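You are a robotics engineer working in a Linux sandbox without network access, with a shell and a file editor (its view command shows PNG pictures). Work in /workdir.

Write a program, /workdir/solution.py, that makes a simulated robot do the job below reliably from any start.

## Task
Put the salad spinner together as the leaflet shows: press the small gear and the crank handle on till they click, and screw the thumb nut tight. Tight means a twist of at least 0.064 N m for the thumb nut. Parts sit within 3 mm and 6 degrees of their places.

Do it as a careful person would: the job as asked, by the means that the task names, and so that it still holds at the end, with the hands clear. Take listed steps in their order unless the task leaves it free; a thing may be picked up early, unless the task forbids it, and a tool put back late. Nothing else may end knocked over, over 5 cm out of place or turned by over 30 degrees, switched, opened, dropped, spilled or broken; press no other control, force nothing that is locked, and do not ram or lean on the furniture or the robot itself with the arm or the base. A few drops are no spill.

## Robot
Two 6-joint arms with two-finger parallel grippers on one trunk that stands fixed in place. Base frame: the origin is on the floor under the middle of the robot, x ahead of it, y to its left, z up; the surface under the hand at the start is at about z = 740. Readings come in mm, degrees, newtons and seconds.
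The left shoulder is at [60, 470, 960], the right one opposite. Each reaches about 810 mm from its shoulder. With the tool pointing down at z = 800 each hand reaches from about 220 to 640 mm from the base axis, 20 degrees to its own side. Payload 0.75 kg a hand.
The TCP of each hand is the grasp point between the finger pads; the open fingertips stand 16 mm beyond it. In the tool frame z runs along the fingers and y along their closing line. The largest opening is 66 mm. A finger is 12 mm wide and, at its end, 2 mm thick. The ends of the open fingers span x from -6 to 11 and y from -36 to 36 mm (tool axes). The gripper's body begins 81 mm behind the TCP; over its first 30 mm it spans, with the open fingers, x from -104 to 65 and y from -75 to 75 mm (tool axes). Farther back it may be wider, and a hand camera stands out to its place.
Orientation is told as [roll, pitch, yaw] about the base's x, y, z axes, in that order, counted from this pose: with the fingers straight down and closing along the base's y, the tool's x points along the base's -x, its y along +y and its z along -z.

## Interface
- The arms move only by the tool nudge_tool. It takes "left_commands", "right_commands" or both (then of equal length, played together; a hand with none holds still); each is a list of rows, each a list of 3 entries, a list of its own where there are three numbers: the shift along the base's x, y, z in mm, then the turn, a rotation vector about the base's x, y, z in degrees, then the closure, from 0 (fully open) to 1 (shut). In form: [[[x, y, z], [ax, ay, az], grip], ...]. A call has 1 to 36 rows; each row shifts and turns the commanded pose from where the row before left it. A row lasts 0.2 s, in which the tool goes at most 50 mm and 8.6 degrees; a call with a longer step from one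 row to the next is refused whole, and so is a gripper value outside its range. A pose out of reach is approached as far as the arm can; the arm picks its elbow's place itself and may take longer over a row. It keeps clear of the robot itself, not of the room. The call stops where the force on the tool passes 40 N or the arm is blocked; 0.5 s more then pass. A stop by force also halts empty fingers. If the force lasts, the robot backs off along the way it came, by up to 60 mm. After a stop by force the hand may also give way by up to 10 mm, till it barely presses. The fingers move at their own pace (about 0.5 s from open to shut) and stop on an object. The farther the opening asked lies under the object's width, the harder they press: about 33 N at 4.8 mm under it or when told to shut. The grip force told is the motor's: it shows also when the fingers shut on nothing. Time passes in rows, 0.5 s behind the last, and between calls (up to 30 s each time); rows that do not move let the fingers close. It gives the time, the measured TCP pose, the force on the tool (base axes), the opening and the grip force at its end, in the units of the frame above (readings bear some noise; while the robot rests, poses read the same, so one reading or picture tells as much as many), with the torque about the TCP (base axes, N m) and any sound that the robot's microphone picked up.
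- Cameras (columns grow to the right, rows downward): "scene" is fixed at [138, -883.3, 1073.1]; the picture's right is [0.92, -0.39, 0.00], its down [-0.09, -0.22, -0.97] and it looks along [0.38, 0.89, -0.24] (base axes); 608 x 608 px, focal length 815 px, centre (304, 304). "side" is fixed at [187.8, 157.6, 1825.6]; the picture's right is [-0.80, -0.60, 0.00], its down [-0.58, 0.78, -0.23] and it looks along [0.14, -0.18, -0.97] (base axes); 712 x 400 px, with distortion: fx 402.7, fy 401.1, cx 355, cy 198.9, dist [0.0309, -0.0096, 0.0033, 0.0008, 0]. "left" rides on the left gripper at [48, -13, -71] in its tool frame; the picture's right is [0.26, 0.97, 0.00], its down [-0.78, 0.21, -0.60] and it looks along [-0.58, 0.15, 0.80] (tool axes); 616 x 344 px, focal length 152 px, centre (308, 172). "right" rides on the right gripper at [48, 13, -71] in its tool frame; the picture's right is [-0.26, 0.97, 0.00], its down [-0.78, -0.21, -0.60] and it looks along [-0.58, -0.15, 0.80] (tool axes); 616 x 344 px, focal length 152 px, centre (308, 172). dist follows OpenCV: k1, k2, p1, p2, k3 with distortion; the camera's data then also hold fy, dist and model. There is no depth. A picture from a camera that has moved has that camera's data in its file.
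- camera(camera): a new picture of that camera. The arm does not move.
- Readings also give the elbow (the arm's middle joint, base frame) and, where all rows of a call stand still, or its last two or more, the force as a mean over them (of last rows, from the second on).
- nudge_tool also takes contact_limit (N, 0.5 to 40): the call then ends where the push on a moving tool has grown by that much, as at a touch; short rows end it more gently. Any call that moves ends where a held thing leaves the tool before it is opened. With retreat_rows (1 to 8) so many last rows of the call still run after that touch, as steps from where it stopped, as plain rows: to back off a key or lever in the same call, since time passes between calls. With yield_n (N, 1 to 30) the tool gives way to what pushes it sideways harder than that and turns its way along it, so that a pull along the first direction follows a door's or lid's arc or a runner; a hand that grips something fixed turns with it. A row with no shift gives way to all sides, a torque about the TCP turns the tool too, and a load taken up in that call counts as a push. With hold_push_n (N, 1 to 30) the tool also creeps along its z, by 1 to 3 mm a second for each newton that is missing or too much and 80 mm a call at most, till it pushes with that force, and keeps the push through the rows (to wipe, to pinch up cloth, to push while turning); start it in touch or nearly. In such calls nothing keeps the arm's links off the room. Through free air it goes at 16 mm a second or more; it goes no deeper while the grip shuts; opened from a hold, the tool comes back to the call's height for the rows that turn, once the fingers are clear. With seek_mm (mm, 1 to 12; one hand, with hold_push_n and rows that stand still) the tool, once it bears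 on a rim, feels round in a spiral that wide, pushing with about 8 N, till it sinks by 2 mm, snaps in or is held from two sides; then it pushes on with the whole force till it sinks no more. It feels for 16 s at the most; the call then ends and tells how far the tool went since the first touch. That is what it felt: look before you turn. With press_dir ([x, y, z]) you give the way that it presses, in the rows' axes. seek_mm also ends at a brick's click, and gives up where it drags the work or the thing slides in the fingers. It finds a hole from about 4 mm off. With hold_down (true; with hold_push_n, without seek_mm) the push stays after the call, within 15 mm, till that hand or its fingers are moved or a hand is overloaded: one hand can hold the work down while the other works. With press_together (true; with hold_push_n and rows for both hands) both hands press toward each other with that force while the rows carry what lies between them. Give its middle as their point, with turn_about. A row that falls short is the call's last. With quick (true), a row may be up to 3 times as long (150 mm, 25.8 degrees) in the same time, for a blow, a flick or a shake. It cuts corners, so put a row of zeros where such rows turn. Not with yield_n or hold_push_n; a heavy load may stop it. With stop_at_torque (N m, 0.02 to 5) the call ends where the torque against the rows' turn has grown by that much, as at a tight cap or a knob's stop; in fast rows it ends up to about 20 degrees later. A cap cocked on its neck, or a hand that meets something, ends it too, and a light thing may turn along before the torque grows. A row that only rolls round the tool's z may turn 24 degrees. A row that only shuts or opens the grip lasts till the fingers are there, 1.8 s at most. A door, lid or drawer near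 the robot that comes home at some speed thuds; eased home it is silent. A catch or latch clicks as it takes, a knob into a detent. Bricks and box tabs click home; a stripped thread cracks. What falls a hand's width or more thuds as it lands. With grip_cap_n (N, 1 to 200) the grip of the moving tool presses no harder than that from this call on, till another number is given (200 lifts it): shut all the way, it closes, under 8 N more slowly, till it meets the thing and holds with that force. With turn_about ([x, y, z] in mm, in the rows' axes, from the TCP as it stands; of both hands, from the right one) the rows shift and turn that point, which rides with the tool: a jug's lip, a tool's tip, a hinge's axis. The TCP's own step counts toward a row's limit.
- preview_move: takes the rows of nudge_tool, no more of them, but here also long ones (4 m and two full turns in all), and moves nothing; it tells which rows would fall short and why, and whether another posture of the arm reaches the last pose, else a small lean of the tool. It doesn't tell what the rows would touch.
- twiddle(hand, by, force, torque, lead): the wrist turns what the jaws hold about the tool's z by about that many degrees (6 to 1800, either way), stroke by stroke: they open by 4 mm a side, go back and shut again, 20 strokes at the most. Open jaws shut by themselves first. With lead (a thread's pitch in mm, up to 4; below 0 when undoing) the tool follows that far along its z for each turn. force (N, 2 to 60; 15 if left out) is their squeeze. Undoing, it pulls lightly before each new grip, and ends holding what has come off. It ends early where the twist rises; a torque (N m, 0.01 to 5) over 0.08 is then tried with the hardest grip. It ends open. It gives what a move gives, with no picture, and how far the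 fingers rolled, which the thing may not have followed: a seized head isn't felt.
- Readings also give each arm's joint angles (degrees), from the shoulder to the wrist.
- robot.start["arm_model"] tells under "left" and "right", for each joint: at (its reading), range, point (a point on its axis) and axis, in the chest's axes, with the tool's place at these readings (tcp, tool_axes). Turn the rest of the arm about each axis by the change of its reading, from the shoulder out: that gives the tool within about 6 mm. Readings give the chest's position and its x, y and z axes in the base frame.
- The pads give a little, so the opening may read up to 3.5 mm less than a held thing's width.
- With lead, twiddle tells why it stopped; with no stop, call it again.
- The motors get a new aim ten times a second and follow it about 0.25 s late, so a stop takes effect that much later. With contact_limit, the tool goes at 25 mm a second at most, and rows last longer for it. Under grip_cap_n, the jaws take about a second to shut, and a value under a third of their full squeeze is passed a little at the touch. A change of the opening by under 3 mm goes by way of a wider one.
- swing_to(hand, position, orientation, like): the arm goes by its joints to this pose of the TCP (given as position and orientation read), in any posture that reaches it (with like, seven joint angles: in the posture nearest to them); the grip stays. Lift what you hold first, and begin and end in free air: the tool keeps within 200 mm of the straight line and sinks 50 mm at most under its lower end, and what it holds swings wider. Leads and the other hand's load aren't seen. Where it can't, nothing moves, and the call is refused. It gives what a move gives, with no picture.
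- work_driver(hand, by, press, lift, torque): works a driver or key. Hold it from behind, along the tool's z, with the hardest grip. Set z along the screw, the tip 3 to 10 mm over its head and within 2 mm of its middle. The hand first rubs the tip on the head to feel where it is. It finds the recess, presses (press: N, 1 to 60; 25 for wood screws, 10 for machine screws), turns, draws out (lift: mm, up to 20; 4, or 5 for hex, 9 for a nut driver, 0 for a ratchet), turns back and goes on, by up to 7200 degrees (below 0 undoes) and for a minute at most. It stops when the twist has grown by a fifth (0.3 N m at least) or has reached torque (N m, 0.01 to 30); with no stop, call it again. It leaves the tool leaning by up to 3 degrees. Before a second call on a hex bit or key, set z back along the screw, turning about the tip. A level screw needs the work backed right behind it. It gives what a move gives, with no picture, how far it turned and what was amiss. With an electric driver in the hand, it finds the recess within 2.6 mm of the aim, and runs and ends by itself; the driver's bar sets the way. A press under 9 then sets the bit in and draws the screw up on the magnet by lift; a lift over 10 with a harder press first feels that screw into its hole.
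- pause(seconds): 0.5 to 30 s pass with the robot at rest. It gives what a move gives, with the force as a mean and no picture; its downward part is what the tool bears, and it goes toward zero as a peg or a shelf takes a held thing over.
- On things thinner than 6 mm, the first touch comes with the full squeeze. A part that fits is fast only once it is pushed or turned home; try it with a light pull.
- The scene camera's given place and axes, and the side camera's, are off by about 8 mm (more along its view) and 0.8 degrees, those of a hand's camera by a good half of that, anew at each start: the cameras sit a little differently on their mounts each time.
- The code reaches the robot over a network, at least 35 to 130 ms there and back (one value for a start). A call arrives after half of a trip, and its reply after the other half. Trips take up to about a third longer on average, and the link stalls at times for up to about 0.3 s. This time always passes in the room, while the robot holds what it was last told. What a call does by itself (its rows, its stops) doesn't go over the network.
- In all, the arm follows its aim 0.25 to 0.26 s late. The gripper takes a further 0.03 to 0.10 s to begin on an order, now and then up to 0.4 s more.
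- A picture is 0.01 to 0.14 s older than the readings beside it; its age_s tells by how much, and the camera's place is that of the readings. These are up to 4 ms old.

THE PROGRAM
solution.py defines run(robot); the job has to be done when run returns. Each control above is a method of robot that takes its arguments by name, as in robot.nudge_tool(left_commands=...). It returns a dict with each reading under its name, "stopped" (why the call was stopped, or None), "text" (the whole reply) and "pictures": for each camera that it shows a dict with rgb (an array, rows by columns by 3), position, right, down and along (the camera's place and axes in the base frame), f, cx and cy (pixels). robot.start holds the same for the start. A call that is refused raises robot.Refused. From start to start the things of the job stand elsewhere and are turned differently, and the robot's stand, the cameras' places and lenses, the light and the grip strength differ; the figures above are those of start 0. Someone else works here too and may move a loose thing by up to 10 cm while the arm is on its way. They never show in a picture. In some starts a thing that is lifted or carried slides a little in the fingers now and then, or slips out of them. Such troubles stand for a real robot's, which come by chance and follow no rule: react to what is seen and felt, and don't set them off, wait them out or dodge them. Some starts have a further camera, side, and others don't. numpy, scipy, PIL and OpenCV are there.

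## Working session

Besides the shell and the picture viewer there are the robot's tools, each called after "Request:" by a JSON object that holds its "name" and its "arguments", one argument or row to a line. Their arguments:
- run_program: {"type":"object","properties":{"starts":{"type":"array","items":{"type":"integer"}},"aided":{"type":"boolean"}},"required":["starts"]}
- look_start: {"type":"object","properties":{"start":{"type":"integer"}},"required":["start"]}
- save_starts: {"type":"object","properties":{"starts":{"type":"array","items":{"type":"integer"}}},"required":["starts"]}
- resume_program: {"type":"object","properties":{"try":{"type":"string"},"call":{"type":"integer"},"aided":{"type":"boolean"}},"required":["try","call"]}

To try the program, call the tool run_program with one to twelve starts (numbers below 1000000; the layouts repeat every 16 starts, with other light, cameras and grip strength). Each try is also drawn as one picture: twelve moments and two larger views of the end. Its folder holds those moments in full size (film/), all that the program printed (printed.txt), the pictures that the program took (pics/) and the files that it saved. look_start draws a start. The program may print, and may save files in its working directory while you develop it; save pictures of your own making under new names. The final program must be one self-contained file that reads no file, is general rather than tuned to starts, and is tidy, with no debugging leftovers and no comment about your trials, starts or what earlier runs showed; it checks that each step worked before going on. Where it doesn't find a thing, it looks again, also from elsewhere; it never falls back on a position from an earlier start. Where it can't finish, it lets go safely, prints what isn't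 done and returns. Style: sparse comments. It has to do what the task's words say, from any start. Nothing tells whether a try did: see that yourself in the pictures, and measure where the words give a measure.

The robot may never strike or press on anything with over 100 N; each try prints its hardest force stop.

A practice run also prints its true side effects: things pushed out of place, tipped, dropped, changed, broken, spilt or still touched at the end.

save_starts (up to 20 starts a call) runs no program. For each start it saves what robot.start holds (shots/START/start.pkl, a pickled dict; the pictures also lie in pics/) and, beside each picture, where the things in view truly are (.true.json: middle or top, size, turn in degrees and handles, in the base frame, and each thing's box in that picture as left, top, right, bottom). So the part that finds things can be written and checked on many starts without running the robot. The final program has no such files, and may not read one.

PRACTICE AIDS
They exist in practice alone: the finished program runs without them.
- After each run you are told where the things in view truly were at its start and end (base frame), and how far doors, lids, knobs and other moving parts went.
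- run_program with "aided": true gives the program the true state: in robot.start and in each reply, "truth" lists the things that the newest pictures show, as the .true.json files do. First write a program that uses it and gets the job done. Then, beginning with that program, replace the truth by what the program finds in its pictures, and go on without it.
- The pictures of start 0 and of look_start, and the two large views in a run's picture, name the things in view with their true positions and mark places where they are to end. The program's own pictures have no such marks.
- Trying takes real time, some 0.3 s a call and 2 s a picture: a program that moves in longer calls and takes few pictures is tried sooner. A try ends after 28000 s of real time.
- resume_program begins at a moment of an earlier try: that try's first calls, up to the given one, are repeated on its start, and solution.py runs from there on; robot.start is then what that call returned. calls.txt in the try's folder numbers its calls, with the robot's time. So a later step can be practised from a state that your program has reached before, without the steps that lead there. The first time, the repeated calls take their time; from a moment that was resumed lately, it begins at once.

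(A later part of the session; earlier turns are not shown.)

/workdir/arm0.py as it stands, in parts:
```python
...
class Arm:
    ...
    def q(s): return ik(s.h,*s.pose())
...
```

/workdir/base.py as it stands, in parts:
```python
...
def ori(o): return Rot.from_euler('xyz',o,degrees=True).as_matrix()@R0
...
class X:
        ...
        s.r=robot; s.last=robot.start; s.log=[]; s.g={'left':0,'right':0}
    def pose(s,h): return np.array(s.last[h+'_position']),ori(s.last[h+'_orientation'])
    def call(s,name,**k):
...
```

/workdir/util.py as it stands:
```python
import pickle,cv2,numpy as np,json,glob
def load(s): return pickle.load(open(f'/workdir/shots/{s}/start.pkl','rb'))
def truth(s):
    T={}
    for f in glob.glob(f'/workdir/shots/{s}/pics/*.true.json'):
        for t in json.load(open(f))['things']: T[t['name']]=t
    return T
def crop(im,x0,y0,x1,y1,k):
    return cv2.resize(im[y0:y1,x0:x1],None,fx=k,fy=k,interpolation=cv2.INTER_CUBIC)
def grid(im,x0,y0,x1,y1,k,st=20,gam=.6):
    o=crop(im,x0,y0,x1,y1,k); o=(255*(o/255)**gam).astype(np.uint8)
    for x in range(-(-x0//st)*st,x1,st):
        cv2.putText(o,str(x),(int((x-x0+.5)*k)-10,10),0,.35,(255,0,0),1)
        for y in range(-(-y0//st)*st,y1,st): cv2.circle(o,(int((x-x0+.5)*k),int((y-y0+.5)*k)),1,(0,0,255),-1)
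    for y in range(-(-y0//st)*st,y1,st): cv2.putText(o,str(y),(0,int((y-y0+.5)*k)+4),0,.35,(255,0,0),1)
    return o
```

View /workdir/v/a.png

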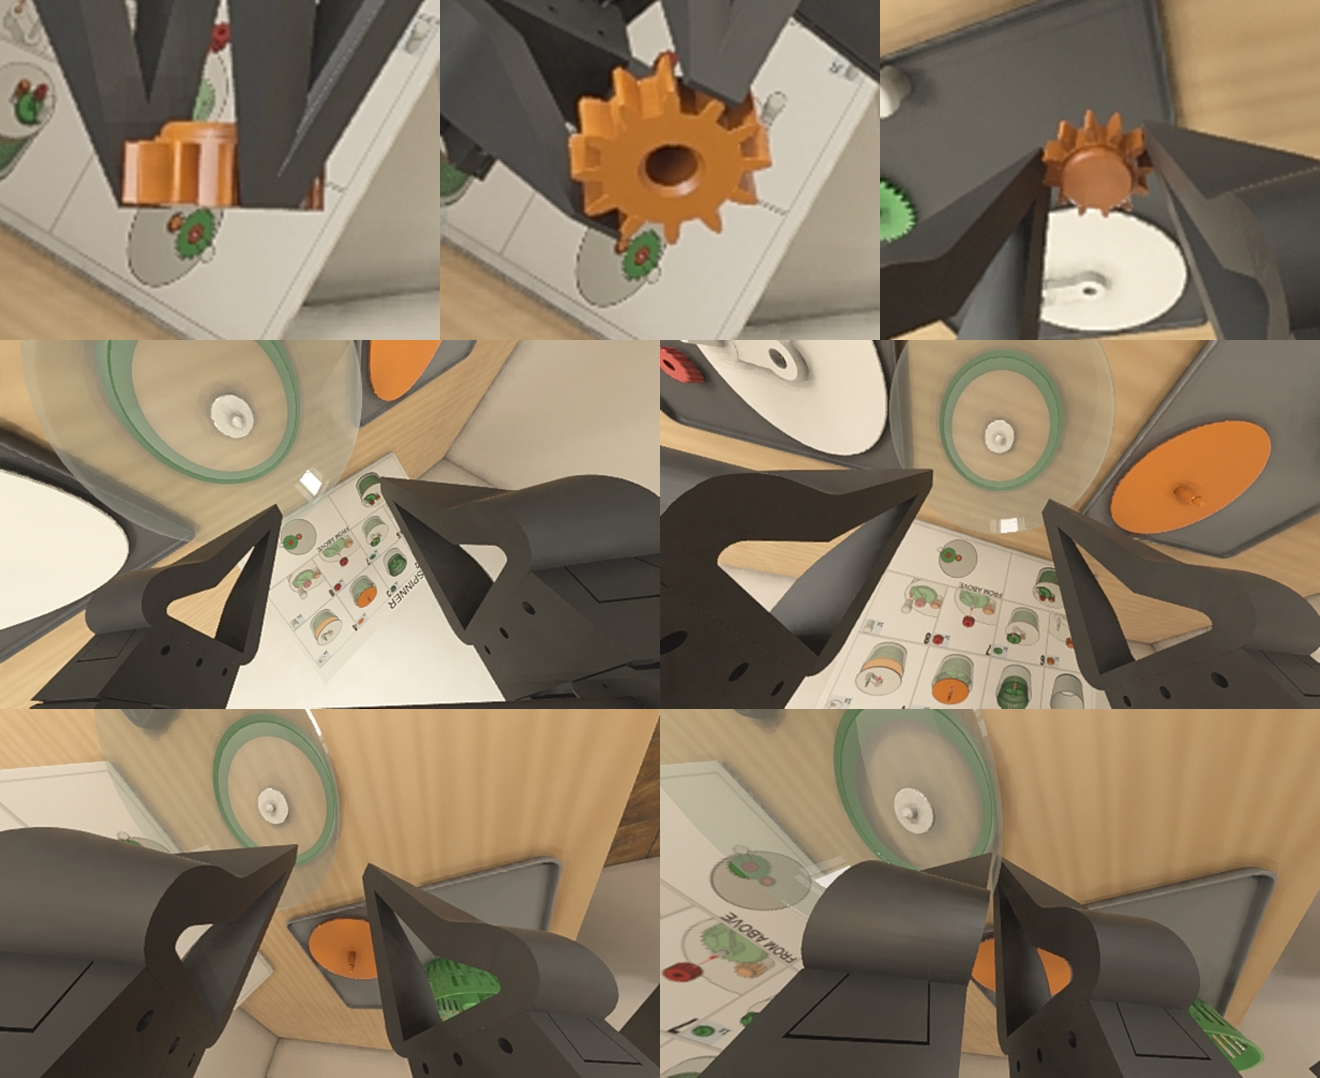

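```bash
cd /workdir; mkdir -p src; cat > src/10_geometry.py <<'E'
"""Assembles the salad spinner by visual servoing with the two hand cameras (mm, degrees, newtons)."""
import cv2
import numpy as np
from scipy.ndimage import gaussian_filter, gaussian_filter1d, map_coordinates
from scipy.spatial.transform import Rotation

UP = np.array([0.0, 0.0, 1.0])
DOWN = np.diag([-1.0, 1.0, -1.0])
FLANGE = np.array([[0.0, 0.0, 1.0], [0.0, 1.0, 0.0], [-1.0, 0.0, 0.0]])
SIDE = {"left": 1, "right": -1}
TABLE = 740.0


class Failed(Exception):
    pass


# ---------------------------------------------------------------- geometry

def rot(vector):
    return Rotation.from_rotvec(np.radians(np.asarray(vector, float))).as_matrix()


def rotvec(matrix):
    return np.degrees(Rotation.from_matrix(matrix).as_rotvec())


def spin(angle):
    return rot(UP * angle)


def norm(v):
    return float(np.linalg.norm(v))


def unit(v):
    return np.asarray(v, float) / max(norm(v), 1e-9)


def flat(v, z=0.0):
    return np.array([v[0], v[1], z], float)


def heading(v):
    return float(np.degrees(np.arctan2(v[1], v[0])))


def toward(angle):
    return spin(angle)[:, 0]


def wrap(angle, period=360.0):
    return (angle + period / 2) % period - period / 2


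def swing(a, b):
    """The smallest rotation that takes direction a to direction b."""
    axis = np.cross(a, b)
    return rot(unit(axis) * np.degrees(np.arctan2(norm(axis), np.dot(a, b))))


def tilt_of(R):
    return float(np.degrees(np.arccos(np.clip(R[2, 2], -1, 1))))


def ramp(x, low, high):
    return np.clip((x - low) / (high - low), 0, 1)


def solve(residuals, x, scale, priors, steps=4):
    """Gauss-Newton with Cauchy weights on the residuals and plain weights on the priors."""
    x = np.array(x, float)
    both = lambda v: np.concatenate([residuals(v), priors(v)])
    plain = len(priors(x))
    for _ in range(steps):
        r = both(x)
        J = np.column_stack([(both(x + d) - r) * 1e3 for d in np.eye(len(x)) * 1e-3])
        w = 1 / (1 + (r / scale) ** 2)
        w[len(w) - plain:] = 1
        H = J.T @ (J * w[:, None]) + 1e-9 * np.eye(len(x))
        x -= np.linalg.solve(H, J.T @ (w * r))
    return x, H


def shoulder(side):
    return np.array([60.0, 470.0 * SIDE[side], 960.0])


def forward(side, q):
    s = -SIDE[side]
    R = spin(s * q[0]) @ rot([0, q[1], 0])
    p = shoulder(side) + R @ [60, 0, 300]
    R = R @ rot([0, q[2] - 90, 0])
    p = p + R @ [300, 0, 0]
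    R = R @ rot([s * q[3], 0, 0]) @ rot([0, q[4], 0]) @ rot([s * q[5], 0, 0])
    return p + R @ [200, 0, 0], R @ FLANGE


def inverse(side, p, R):
    s = -SIDE[side]
    w = p - 200 * R[:, 2] - shoulder(side)
    upper, d = np.hypot(60, 300), min(norm(w), 605.0)
    lift = np.degrees(np.arctan2(w[2], np.hypot(w[0], w[1]))
                      + np.arccos(np.clip((upper ** 2 + d ** 2 - 9e4) / (2 * upper * d), -1, 1)))
    bend = np.degrees(np.arccos(np.clip((upper ** 2 + 9e4 - d ** 2) / (600 * upper), -1, 1)))
    q1 = 90 - lift - heading([300, 60])
    q2 = 270 - lift - bend - q1
    wrist = (spin(heading(w)) @ rot([0, q1 + q2 - 90, 0])).T @ R @ FLANGE.T
    a, b, c = Rotation.from_matrix(wrist).as_euler("XYX", degrees=True)
    return np.array([s * heading(w), q1, q2, s * a, b, s * c])

E
cat > src/20_vision.py <<'E'

# ---------------------------------------------------------------- pictures

def mount(side):
    """Nominal place and axes (rows: right, down, along) of a hand's camera in its tool frame."""
    s = -SIDE[side]
    along = unit([-0.5766, -0.1545 * s, 0.8022])
    right = unit([-0.2588 * s, 0.9659, 0])
    right = unit(right - along * (along @ right))
    return np.array([48.0, 12.7 * s, -71.0]), np.array([right, np.cross(along, right), along])


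def finger_edges(width):
    """Points and tangents on the outline of both fingers, in the tool frame."""
    points, tangents = [], []
    for s in (1, -1):
        for a, b, t in (((8.65, 2.0, 15.65), (15.55, 16.6, -18), np.linspace(0.08, 1, 24)),
                        ((-1.04, 0.14, 15.65), (8.65, 0.14, 15.65), np.linspace(0.2, 0.8, 6)),
                        ((-25.2, 6.8, -52), (-1.04, 0.11, 15.65), np.linspace(0, 0.95, 36))):
            a, b = (np.array([x, s * (width / 2 + y), z]) for x, y, z in (a, b))
            points.append(a + (b - a) * t[:, None])
            tangents.append(np.tile(unit(b - a) * s, (len(t), 1)))
    return np.vstack(points), np.vstack(tangents)


FINGER_SLICES = [(15.65, -1.0, 8.7, 0.0, 2.0), (-18, -13.0, 15.6, 0.0, 16.6), (-35, -19.0, 24.0, 2.0, 26.0),
                 (-52, -25.2, 31.0, 5.0, 33.0), (-62, -27.0, 28.0, 5.0, 33.0)]


def finger_solids(width):
    for s in (1, -1):
        boxes = [[(x, s * (width / 2 + y), z) for x in (x0, x1) for y in (y0, y1)]
                 for z, x0, x1, y0, y1 in FINGER_SLICES]
        for a, b in zip(boxes, boxes[1:]):
            yield np.array(a + b)


class View:
    """One picture of a hand's camera, with the tool's pose when it was taken."""

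    def __init__(self, arm, picture, width):
        self.arm, self.width = arm, width
        self.rgb = np.asarray(picture["rgb"], np.float32)
        self.f, self.centre = picture["f"], np.array([picture["cx"], picture["cy"]]) - 0.5
        place, axes = mount(arm.side)
        u, _, v = np.linalg.svd(np.array([picture["right"], picture["down"], picture["along"]]).T @ axes)
        self.read_R = u @ v
        self.read_p = np.asarray(picture["position"], float) - self.read_R @ place
        self.maps = {}
        self.place()

    def place(self, pose=None):
        self.p, self.R = pose or self.arm.correct(self.read_p, self.read_R)
        place, axes = self.arm.lens
        self.eye, self.axes = self.p + self.R @ place, axes @ self.R.T

    def pixels(self, points):
        c = (np.asarray(points) - self.eye) @ self.axes.T
        return self.f * c[..., :2] / np.maximum(c[..., 2:], 4.0) + self.centre

    def on_plane(self, uv, z):
        uv = (np.asarray(uv, float) - self.centre) / self.f
        d = np.concatenate([uv, np.ones(uv.shape[:-1] + (1,))], -1) @ self.axes
        return self.eye + d * (z - self.eye[2]) / np.minimum(d[..., 2:], -1e-3)

    def clear(self):
        """1 where the fingers don't hide the room."""
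        if "clear" not in self.maps:
            mask = np.ones(self.rgb.shape[:2], np.uint8)
            for solid in finger_solids(self.width):
                uv = self.pixels(self.p + solid @ self.R.T).astype(np.float32)
                cv2.fillConvexPoly(mask, np.rint(cv2.convexHull(uv)).astype(np.int32), 0)
            mask[[0, -1]] = mask[:, [0, -1]] = 0
            self.maps["clear"] = cv2.erode(mask, np.ones((3, 3), np.uint8)).astype(np.float32)
        return self.maps["clear"]

    def colour(self, name):
        """How much each pixel looks like that colour, 0 to 1."""
        if name not in self.maps:
            r, g, b = np.moveaxis(gaussian_filter(self.rgb, (0.5, 0.5, 0)) * self.arm.gain + 5, 2, 0)
            rg, gb = np.log(r / g), np.log(g / b)
            self.maps[name] = {
                "green": lambda: ramp(-rg, 0.05, 0.3) * ramp(gb, 0.12, 0.3),
                "ring": lambda: ramp(-rg, -0.08, 0.1) * ramp(gb, 0.03, 0.1),
                "orange": lambda: ramp(rg, 0.28, 0.46) * ramp(gb / np.maximum(rg, 0.3), 0.45, 0.75),
                "red": lambda: ramp(rg - 1.3 * gb, 0.0, 0.35) * ramp(rg, 0.15, 0.4),
                "white": lambda: ramp(-np.hypot(rg - 0.03, gb - 0.07), -0.27, -0.12) * ramp(g, 70, 125),
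                "wood": lambda: ramp(-np.hypot(rg - 0.22, (gb - 0.36) * 0.7), -0.17, -0.11) * ramp(g, 55, 75),
                "dark": lambda: -np.log(r + g + b + 60) * 1.5,
            }[name]().astype(np.float32)
        return self.maps[name]

    def sample(self, image, uv):
        return map_coordinates(image, [uv[..., 1], uv[..., 0]], order=1, mode="nearest")

    def edges(self, uv, normals, colour, span):
        """Where the colour ends along each outward normal, and how sure that is."""
        s = np.arange(-span - 3, span + 3.01, 0.25)
        line = uv[:, None] + s[None, :, None] * normals[:, None]
        slopes = [gaussian_filter1d(self.sample(self.rgb[..., c], line), 2.6, axis=1, order=1) * 4 for c in range(3)]
        strength = np.sqrt(sum(g ** 2 for g in slopes))
        like = gaussian_filter1d(self.sample(self.colour(colour), line), 2, axis=1)
        gate = np.clip(np.roll(like, 7, 1) - np.roll(like, -7, 1), 0, 1)
        peak = (strength >= np.roll(strength, 1, 1)) & (strength > np.roll(strength, -1, 1))
        score = np.sqrt(np.minimum(strength, 60)) * gate * peak * (1 - 0.35 * (s / (span + 1)) ** 2)
        i, k = np.arange(len(uv)), np.argmax(score[:, 12:-12], 1) + 12
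        a, b, c = strength[i, k - 1], strength[i, k], strength[i, k + 1]
        offset = s[k] + 0.25 * np.clip(0.5 * (a - c) / np.minimum(a - 2 * b + c, -1e-6), -1, 1)
        return uv + offset[:, None] * normals, ramp(score[i, k], 0.25, 1.8)

    def from_above(self, image, z, corner, size, step):
        """The image laid flat on the plane at height z; rows run along x, columns along y."""
        x, y = np.meshgrid(*(corner[i] + step * np.arange(size[i]) for i in (0, 1)), indexing="ij")
        uv = self.pixels(np.dstack([x, y, np.full(x.shape, z)])).astype(np.float32)
        return cv2.remap(image, uv[..., 0], uv[..., 1], cv2.INTER_LINEAR)


def calibrate_lens(side, views):
    """The camera's true place on the gripper, from the outline of the open fingers."""
    place, axes = mount(side)

    def pixels(points, x, view):
        c = (points - place - x[..., None, :3]) @ (rot(x[3:]) if x.ndim == 1 else np.eye(3)) @ axes.T
        return view.f * c[..., :2] / c[..., 2:] + view.centre

    def outline(view, x):
        points, tangents = finger_edges(view.width)
        uv = pixels(points, x, view)
        t = pixels(points + 0.1 * tangents, x, view) - uv
        return points, uv, np.c_[t[:, 1], -t[:, 0]] / np.linalg.norm(t, axis=1)[:, None]

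    grid = np.mgrid[-16:16.1:1, -13:13.1:1, -19.5:19.6:1.5].reshape(3, -1).T
    score = np.zeros(len(grid))
    for view in views:
        points, _, normals = (a[::2] for a in outline(view, np.zeros(6)))
        uv = np.clip(np.rint(pixels(points, grid, view)).astype(int), 0, np.array(view.rgb.shape[1::-1]) - 1)
        slope = sum(gaussian_filter(view.colour("dark"), 2, order=order)[uv[..., 1], uv[..., 0]] * normals[:, i]
                    for i, order in enumerate([(0, 1), (1, 0)]))
        score -= np.clip(slope, -0.09, 0.09).sum(1)
    x = np.r_[grid[np.argmax(score)], 0, 0, 0]
    for span in (5, 3, 2):
        seen = []
        for view in views:
            points, uv, normals = outline(view, x)
            seen.append((view, points, normals, *view.edges(uv, normals, "dark", span)))
        misses = lambda v: np.concatenate([np.sum((pixels(p, v, w) - e) * n, 1) * k for w, p, n, e, k in seen])
        x, _ = solve(misses, x, span / 7, lambda v: v * np.repeat([0.07, 1.2], 3) * np.sqrt(len(views)))
    return place + x[:3], axes @ rot(x[3:]).T

E
cat > src/30_shapes.py <<'E'

# ---------------------------------------------------------------- the parts' shapes

def circle(radius, z, x=0.0, count=48):
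    a = np.linspace(0, 2 * np.pi, count, endpoint=False)
    return np.c_[x + radius * np.cos(a), radius * np.sin(a), np.full(count, float(z))]


def turned(*profile, x=0.0, count=48):
    return np.vstack([circle(r, z, x, count) for r, z in profile])


def teeth(count, profile, z0, z1):
    tooth = np.array([(r, s * half, z) for r, half in profile for s in (1, -1) for z in (z0, z1)], float)
    return [tooth @ spin(360 * i / count).T for i in range(count)]


def bar(x0, x1, half, z0, z1):
    return np.array([(x, y, z) for x in (x0, x1) for y in (-half, half) for z in (z0, z1)], float)


class Shape:
    """Convex solids whose joint outline shows in one colour, and rings that bound a colour or a dark hole."""

    def __init__(self, colour, solids, rings=()):
        self.colour, self.solids, self.rings = colour, solids, rings

    def outline(self, view, p, R, spacing=2.0):
        """Visible edges as (points in the part's frame, pixels, outward normals, colour)."""
        found = []
        hulls = []
        for solid in self.solids:
            uv = view.pixels(p + solid @ R.T)
            order = cv2.convexHull(uv.astype(np.float32), returnPoints=False).ravel()
            hulls.append((solid[order], uv[order]))
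        if hulls:
            points, uv, normals = map(np.vstack, zip(*(self.along(view, p, R, *h, spacing) for h in hulls)))
            mask = np.zeros(np.array(view.rgb.shape[:2]) * 2, np.uint8)
            for _, corners in hulls:
                cv2.fillConvexPoly(mask, np.rint(corners * 32).astype(np.int32), 1, shift=4)
            free = view.sample(mask.astype(np.float32), (uv + normals) * 2) < 0.4
            found.append((points[free], uv[free], normals[free], self.colour))
        for ring, colour, side in self.rings:
            points, uv, normals = self.along(view, p, R, ring, view.pixels(p + ring @ R.T), spacing / 2)
            found.append((points, uv, normals * side, colour))
        visible = []
        for points, uv, normals, colour in found:
            keep = np.minimum(view.sample(view.clear(), uv), view.sample(view.clear(), uv + normals)) > 0.9
            visible.append((points[keep], uv[keep], normals[keep], colour))
        return [edge for edge in visible if len(edge[0])]

    @staticmethod
    def along(view, p, R, corners, uv, spacing):
        step = np.roll(uv, -1, 0) - uv
        length = np.maximum(np.linalg.norm(step, axis=1), 1e-6)
        ends = np.cumsum(length)
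        count = int(np.clip(ends[-1] / spacing, 8, 260))
        at = (np.arange(count) + 0.5) * ends[-1] / count
        i = np.searchsorted(ends, at)
        points = corners[i] + (np.roll(corners, -1, 0) - corners)[i] * (1 - (ends[i] - at) / length[i])[:, None]
        sense = np.sign(np.sum(uv[:, 0] * step[:, 1] - uv[:, 1] * step[:, 0]))
        return points, view.pixels(p + points @ R.T), sense * np.c_[step[i, 1], -step[i, 0]] / length[i, None]


class Pose:
    """A part's pose: p is the middle of its underside, R's third column its axis."""

    def __init__(self, p, R=np.eye(3), support=0.0, count=0, info=None):
        self.p, self.R, self.support, self.count, self.info = np.array(p, float), R, support, count, info

    def at(self, x=0.0, z=0.0):
        return self.p + self.R @ [x, 0, z]


def fit(shape, views, guess, spans=(6, 3, 2, 1.5), shift=(30, 30, 30), tilt=5.0, turn=0.01):
    """Fits the shape's edges to the pictures. shift, tilt and turn say how well the guess is known."""
    sigma = np.r_[shift, tilt, tilt, turn]
    pose = lambda v: (guess.p + v[:3], rot(v[3:]) @ guess.R)
    x, H, seen = np.zeros(6), None, []

    def misses(v):
        p, R = pose(v)
        return np.concatenate([np.sum((w.pixels(p + m @ R.T) - e) * n, 1) * k for w, m, n, e, k in seen])

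    for span in spans:
        seen = [(view, points, normals, *view.edges(uv, normals, colour, span))
                for view in views for points, uv, normals, colour in shape.outline(view, *pose(x))]
        if not seen:
            return Pose(guess.p, guess.R)
        x, H = solve(misses, x, max(0.35, span / 5), lambda v: v / sigma, steps=3)
    sure = np.concatenate([k for *_, k in seen])
    hits = (np.abs(misses(x)) < 0.9 * sure) & (sure > 0.25)
    return Pose(*pose(x), float(hits.mean()), int(hits.sum()), H)

E
cat > dev.py <<'E'
import glob,pickle,json,sys
exec(''.join(open(f).read() for f in sorted(glob.glob('/workdir/src/[123]*.py'))))
from util import load,truth,crop
np.set_printoptions(precision=2,suppress=True,linewidth=200)
class FakeArm:
    def __init__(s,side): s.side=side; s.lens=mount(side); s.gain=np.ones(3)
    def correct(s,p,R): return p,R
def views_of(run,start):
    L=pickle.load(open(f'/workdir/runs/{run}/log.pkl','rb')); st=load(start); last=st
    arms={h:FakeArm(h) for h in SIDE}; V={}
    for h in SIDE: V[h]=View(arms[h],st['pictures'][h],st[h+'_gripper_width'])
    for i,(n,k,r) in enumerate(L):
        if 'left_position' in r: last=r
        if n=='camera' and k['camera'] in SIDE:
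            h=k['camera']; V[i]=View(arms[h],r['pictures'][h],last[h+'_gripper_width']); V[i].reading=last
    for h in SIDE:
        o=[v for v in V.values() if v.arm.side==h and v.width>60][:4]
        arms[h].lens=calibrate_lens(h,o)
    for v in V.values(): v.place(); v.maps={}
    return V,arms
def draw(view,shape,pose,size=440,half=None,gam=.8):
    E=shape.outline(view,pose.p,pose.R,1.5)
    U=np.vstack([e[1] for e in E]) if E else view.pixels(pose.p)[None]
    c=(U.min(0)+U.max(0))/2; half=half or max(np.ptp(U,axis=0).max()*.58,15); k=size/2/half
    o=cv2.warpAffine(np.ascontiguousarray(view.rgb[...,::-1]),np.array([[k,0,size/2-k*c[0]],[0,k,size/2-k*c[1]]]),(size,size),flags=cv2.INTER_CUBIC)
    o=(255*(np.clip(o,0,255)/255)**gam).astype(np.uint8)
    for u in U: cv2.circle(o,tuple(np.rint(((u-c)*k+size/2)*16).astype(int)),12,(255,0,255),-1,cv2.LINE_AA,4)
    return o
def sheet(ims,n=3,name='a'):
    ims=list(ims)
    while len(ims)%n: ims.append(np.zeros_like(ims[0]))
    cv2.imwrite(f'/workdir/v/{name}.png',np.vstack([np.hstack(ims[i:i+n]) for i in range(0,len(ims),n)]))
E
python3 - <<'E'
from dev import *
import base,time
for h in SIDE:
    o=[]
    for s in range(16):
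        st=load(s);p=st['pictures'][h];Rt=base.ori(st[h+'_orientation'])
        o.append(np.r_[(np.array([p['right'],p['down'],p['along']])@Rt).ravel(),(p['position']-np.array(st[h+'_position']))@Rt])
    print(np.mean(o,0).round(4).tolist())
t=time.time();V,arms=views_of('008_start0',0);print(time.time()-t)
for h in SIDE: print(arms[h].lens[0]-mount(h)[0],rotvec(arms[h].lens[1].T@mount(h)[1]))
ims=[]
for i in (9,128,194,'left'):
    v=V[i]; m=v.clear(); o=(255*(v.rgb[...,::-1]/255)**.6).astype(np.uint8).copy(); o[cv2.Canny((m*255).astype(np.uint8),50,100)>0]=(0,0,255); ims.append(o)
sheet(ims,2)
E
```

```text
[0.256, 0.9667, 0.0001, -0.7758, 0.2055, -0.5965, -0.5767, 0.1526, 0.8026, 48.0075, -12.8431, -71.2952]
[-0.256, 0.9666, -0.0002, -0.7757, -0.2056, -0.5967, -0.5768, -0.1526, 0.8025, 48.1308, 12.7945, -70.3523]
2.5814733505249023
[ 0.93 -2.01 -4.42] [-0.05 -0.32  0.37]
[ 3.28 -3.86  4.11] [ 0.22 -0.2   0.05]
```

View /workdir/v/a.png

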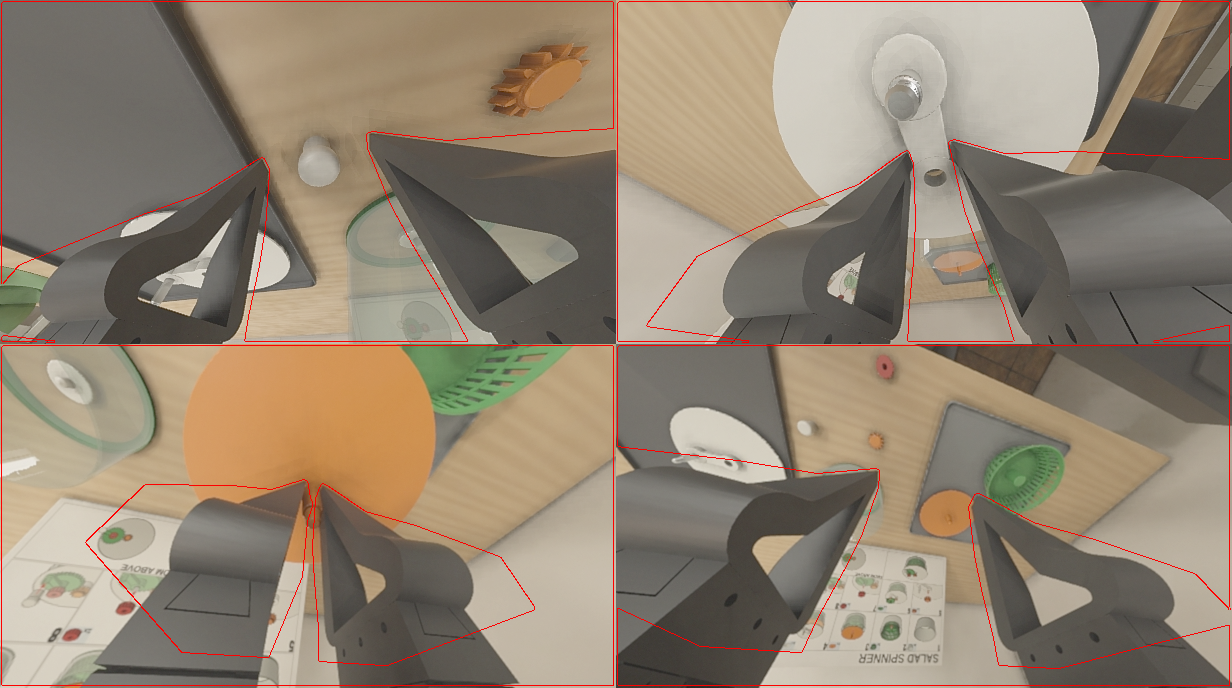

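```bash
cd /workdir && ls && cat src/10_geometry.py
```

```text
arm0.py
base.py
dev.py
e1.py
e2.py
e3.py
e4.py
e5.py
e6.py
e7.py
fing.pkl
fing.py
fing2.py
kin.py
kin_.py
pics
plot.py
runs
shots
solution.py
src
start0
util.py
v
vis0.py
vis0_.py
"""Assembles the salad spinner by visual servoing with the two hand cameras (mm, degrees, newtons)."""
import cv2
import numpy as np
from scipy.ndimage import gaussian_filter, gaussian_filter1d, map_coordinates
from scipy.spatial.transform import Rotation

UP = np.array([0.0, 0.0, 1.0])
DOWN = np.diag([-1.0, 1.0, -1.0])
FLANGE = np.array([[0.0, 0.0, 1.0], [0.0, 1.0, 0.0], [-1.0, 0.0, 0.0]])
SIDE = {"left": 1, "right": -1}
TABLE = 740.0


class Failed(Exception):
    pass


# ---------------------------------------------------------------- geometry

def rot(vector):
    return Rotation.from_rotvec(np.radians(np.asarray(vector, float))).as_matrix()


def rotvec(matrix):
    return np.degrees(Rotation.from_matrix(matrix).as_rotvec())


def spin(angle):
    return rot(UP * angle)


def norm(v):
    return float(np.linalg.norm(v))


def unit(v):
    return np.asarray(v, float) / max(norm(v), 1e-9)


def flat(v, z=0.0):
    return np.array([v[0], v[1], z], float)


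def heading(v):
    return float(np.degrees(np.arctan2(v[1], v[0])))


def toward(angle):
    return spin(angle)[:, 0]


def wrap(angle, period=360.0):
    return (angle + period / 2) % period - period / 2


def swing(a, b):
    """The smallest rotation that takes direction a to direction b."""
    axis = np.cross(a, b)
    return rot(unit(axis) * np.degrees(np.arctan2(norm(axis), np.dot(a, b))))


def tilt_of(R):
    return float(np.degrees(np.arccos(np.clip(R[2, 2], -1, 1))))


def ramp(x, low, high):
    return np.clip((x - low) / (high - low), 0, 1)


def solve(residuals, x, scale, priors, steps=4):
    """Gauss-Newton with Cauchy weights on the residuals and plain weights on the priors."""
    x = np.array(x, float)
    both = lambda v: np.concatenate([residuals(v), priors(v)])
    plain = len(priors(x))
    for _ in range(steps):
        r = both(x)
        J = np.column_stack([(both(x + d) - r) * 1e3 for d in np.eye(len(x)) * 1e-3])
        w = 1 / (1 + (r / scale) ** 2)
        w[len(w) - plain:] = 1
        H = J.T @ (J * w[:, None]) + 1e-9 * np.eye(len(x))
        x -= np.linalg.solve(H, J.T @ (w * r))
    return x, H


def shoulder(side):
    return np.array([60.0, 470.0 * SIDE[side], 960.0])


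def forward(side, q):
    s = -SIDE[side]
    R = spin(s * q[0]) @ rot([0, q[1], 0])
    p = shoulder(side) + R @ [60, 0, 300]
    R = R @ rot([0, q[2] - 90, 0])
    p = p + R @ [300, 0, 0]
    R = R @ rot([s * q[3], 0, 0]) @ rot([0, q[4], 0]) @ rot([s * q[5], 0, 0])
    return p + R @ [200, 0, 0], R @ FLANGE


def inverse(side, p, R):
    s = -SIDE[side]
    w = p - 200 * R[:, 2] - shoulder(side)
    upper, d = np.hypot(60, 300), min(norm(w), 605.0)
    lift = np.degrees(np.arctan2(w[2], np.hypot(w[0], w[1]))
                      + np.arccos(np.clip((upper ** 2 + d ** 2 - 9e4) / (2 * upper * d), -1, 1)))
    bend = np.degrees(np.arccos(np.clip((upper ** 2 + 9e4 - d ** 2) / (600 * upper), -1, 1)))
    q1 = 90 - lift - heading([300, 60])
    q2 = 270 - lift - bend - q1
    wrist = (spin(heading(w)) @ rot([0, q1 + q2 - 90, 0])).T @ R @ FLANGE.T
    a, b, c = Rotation.from_matrix(wrist).as_euler("XYX", degrees=True)
    return np.array([s * heading(w), q1, q2, s * a, b, s * c])
```

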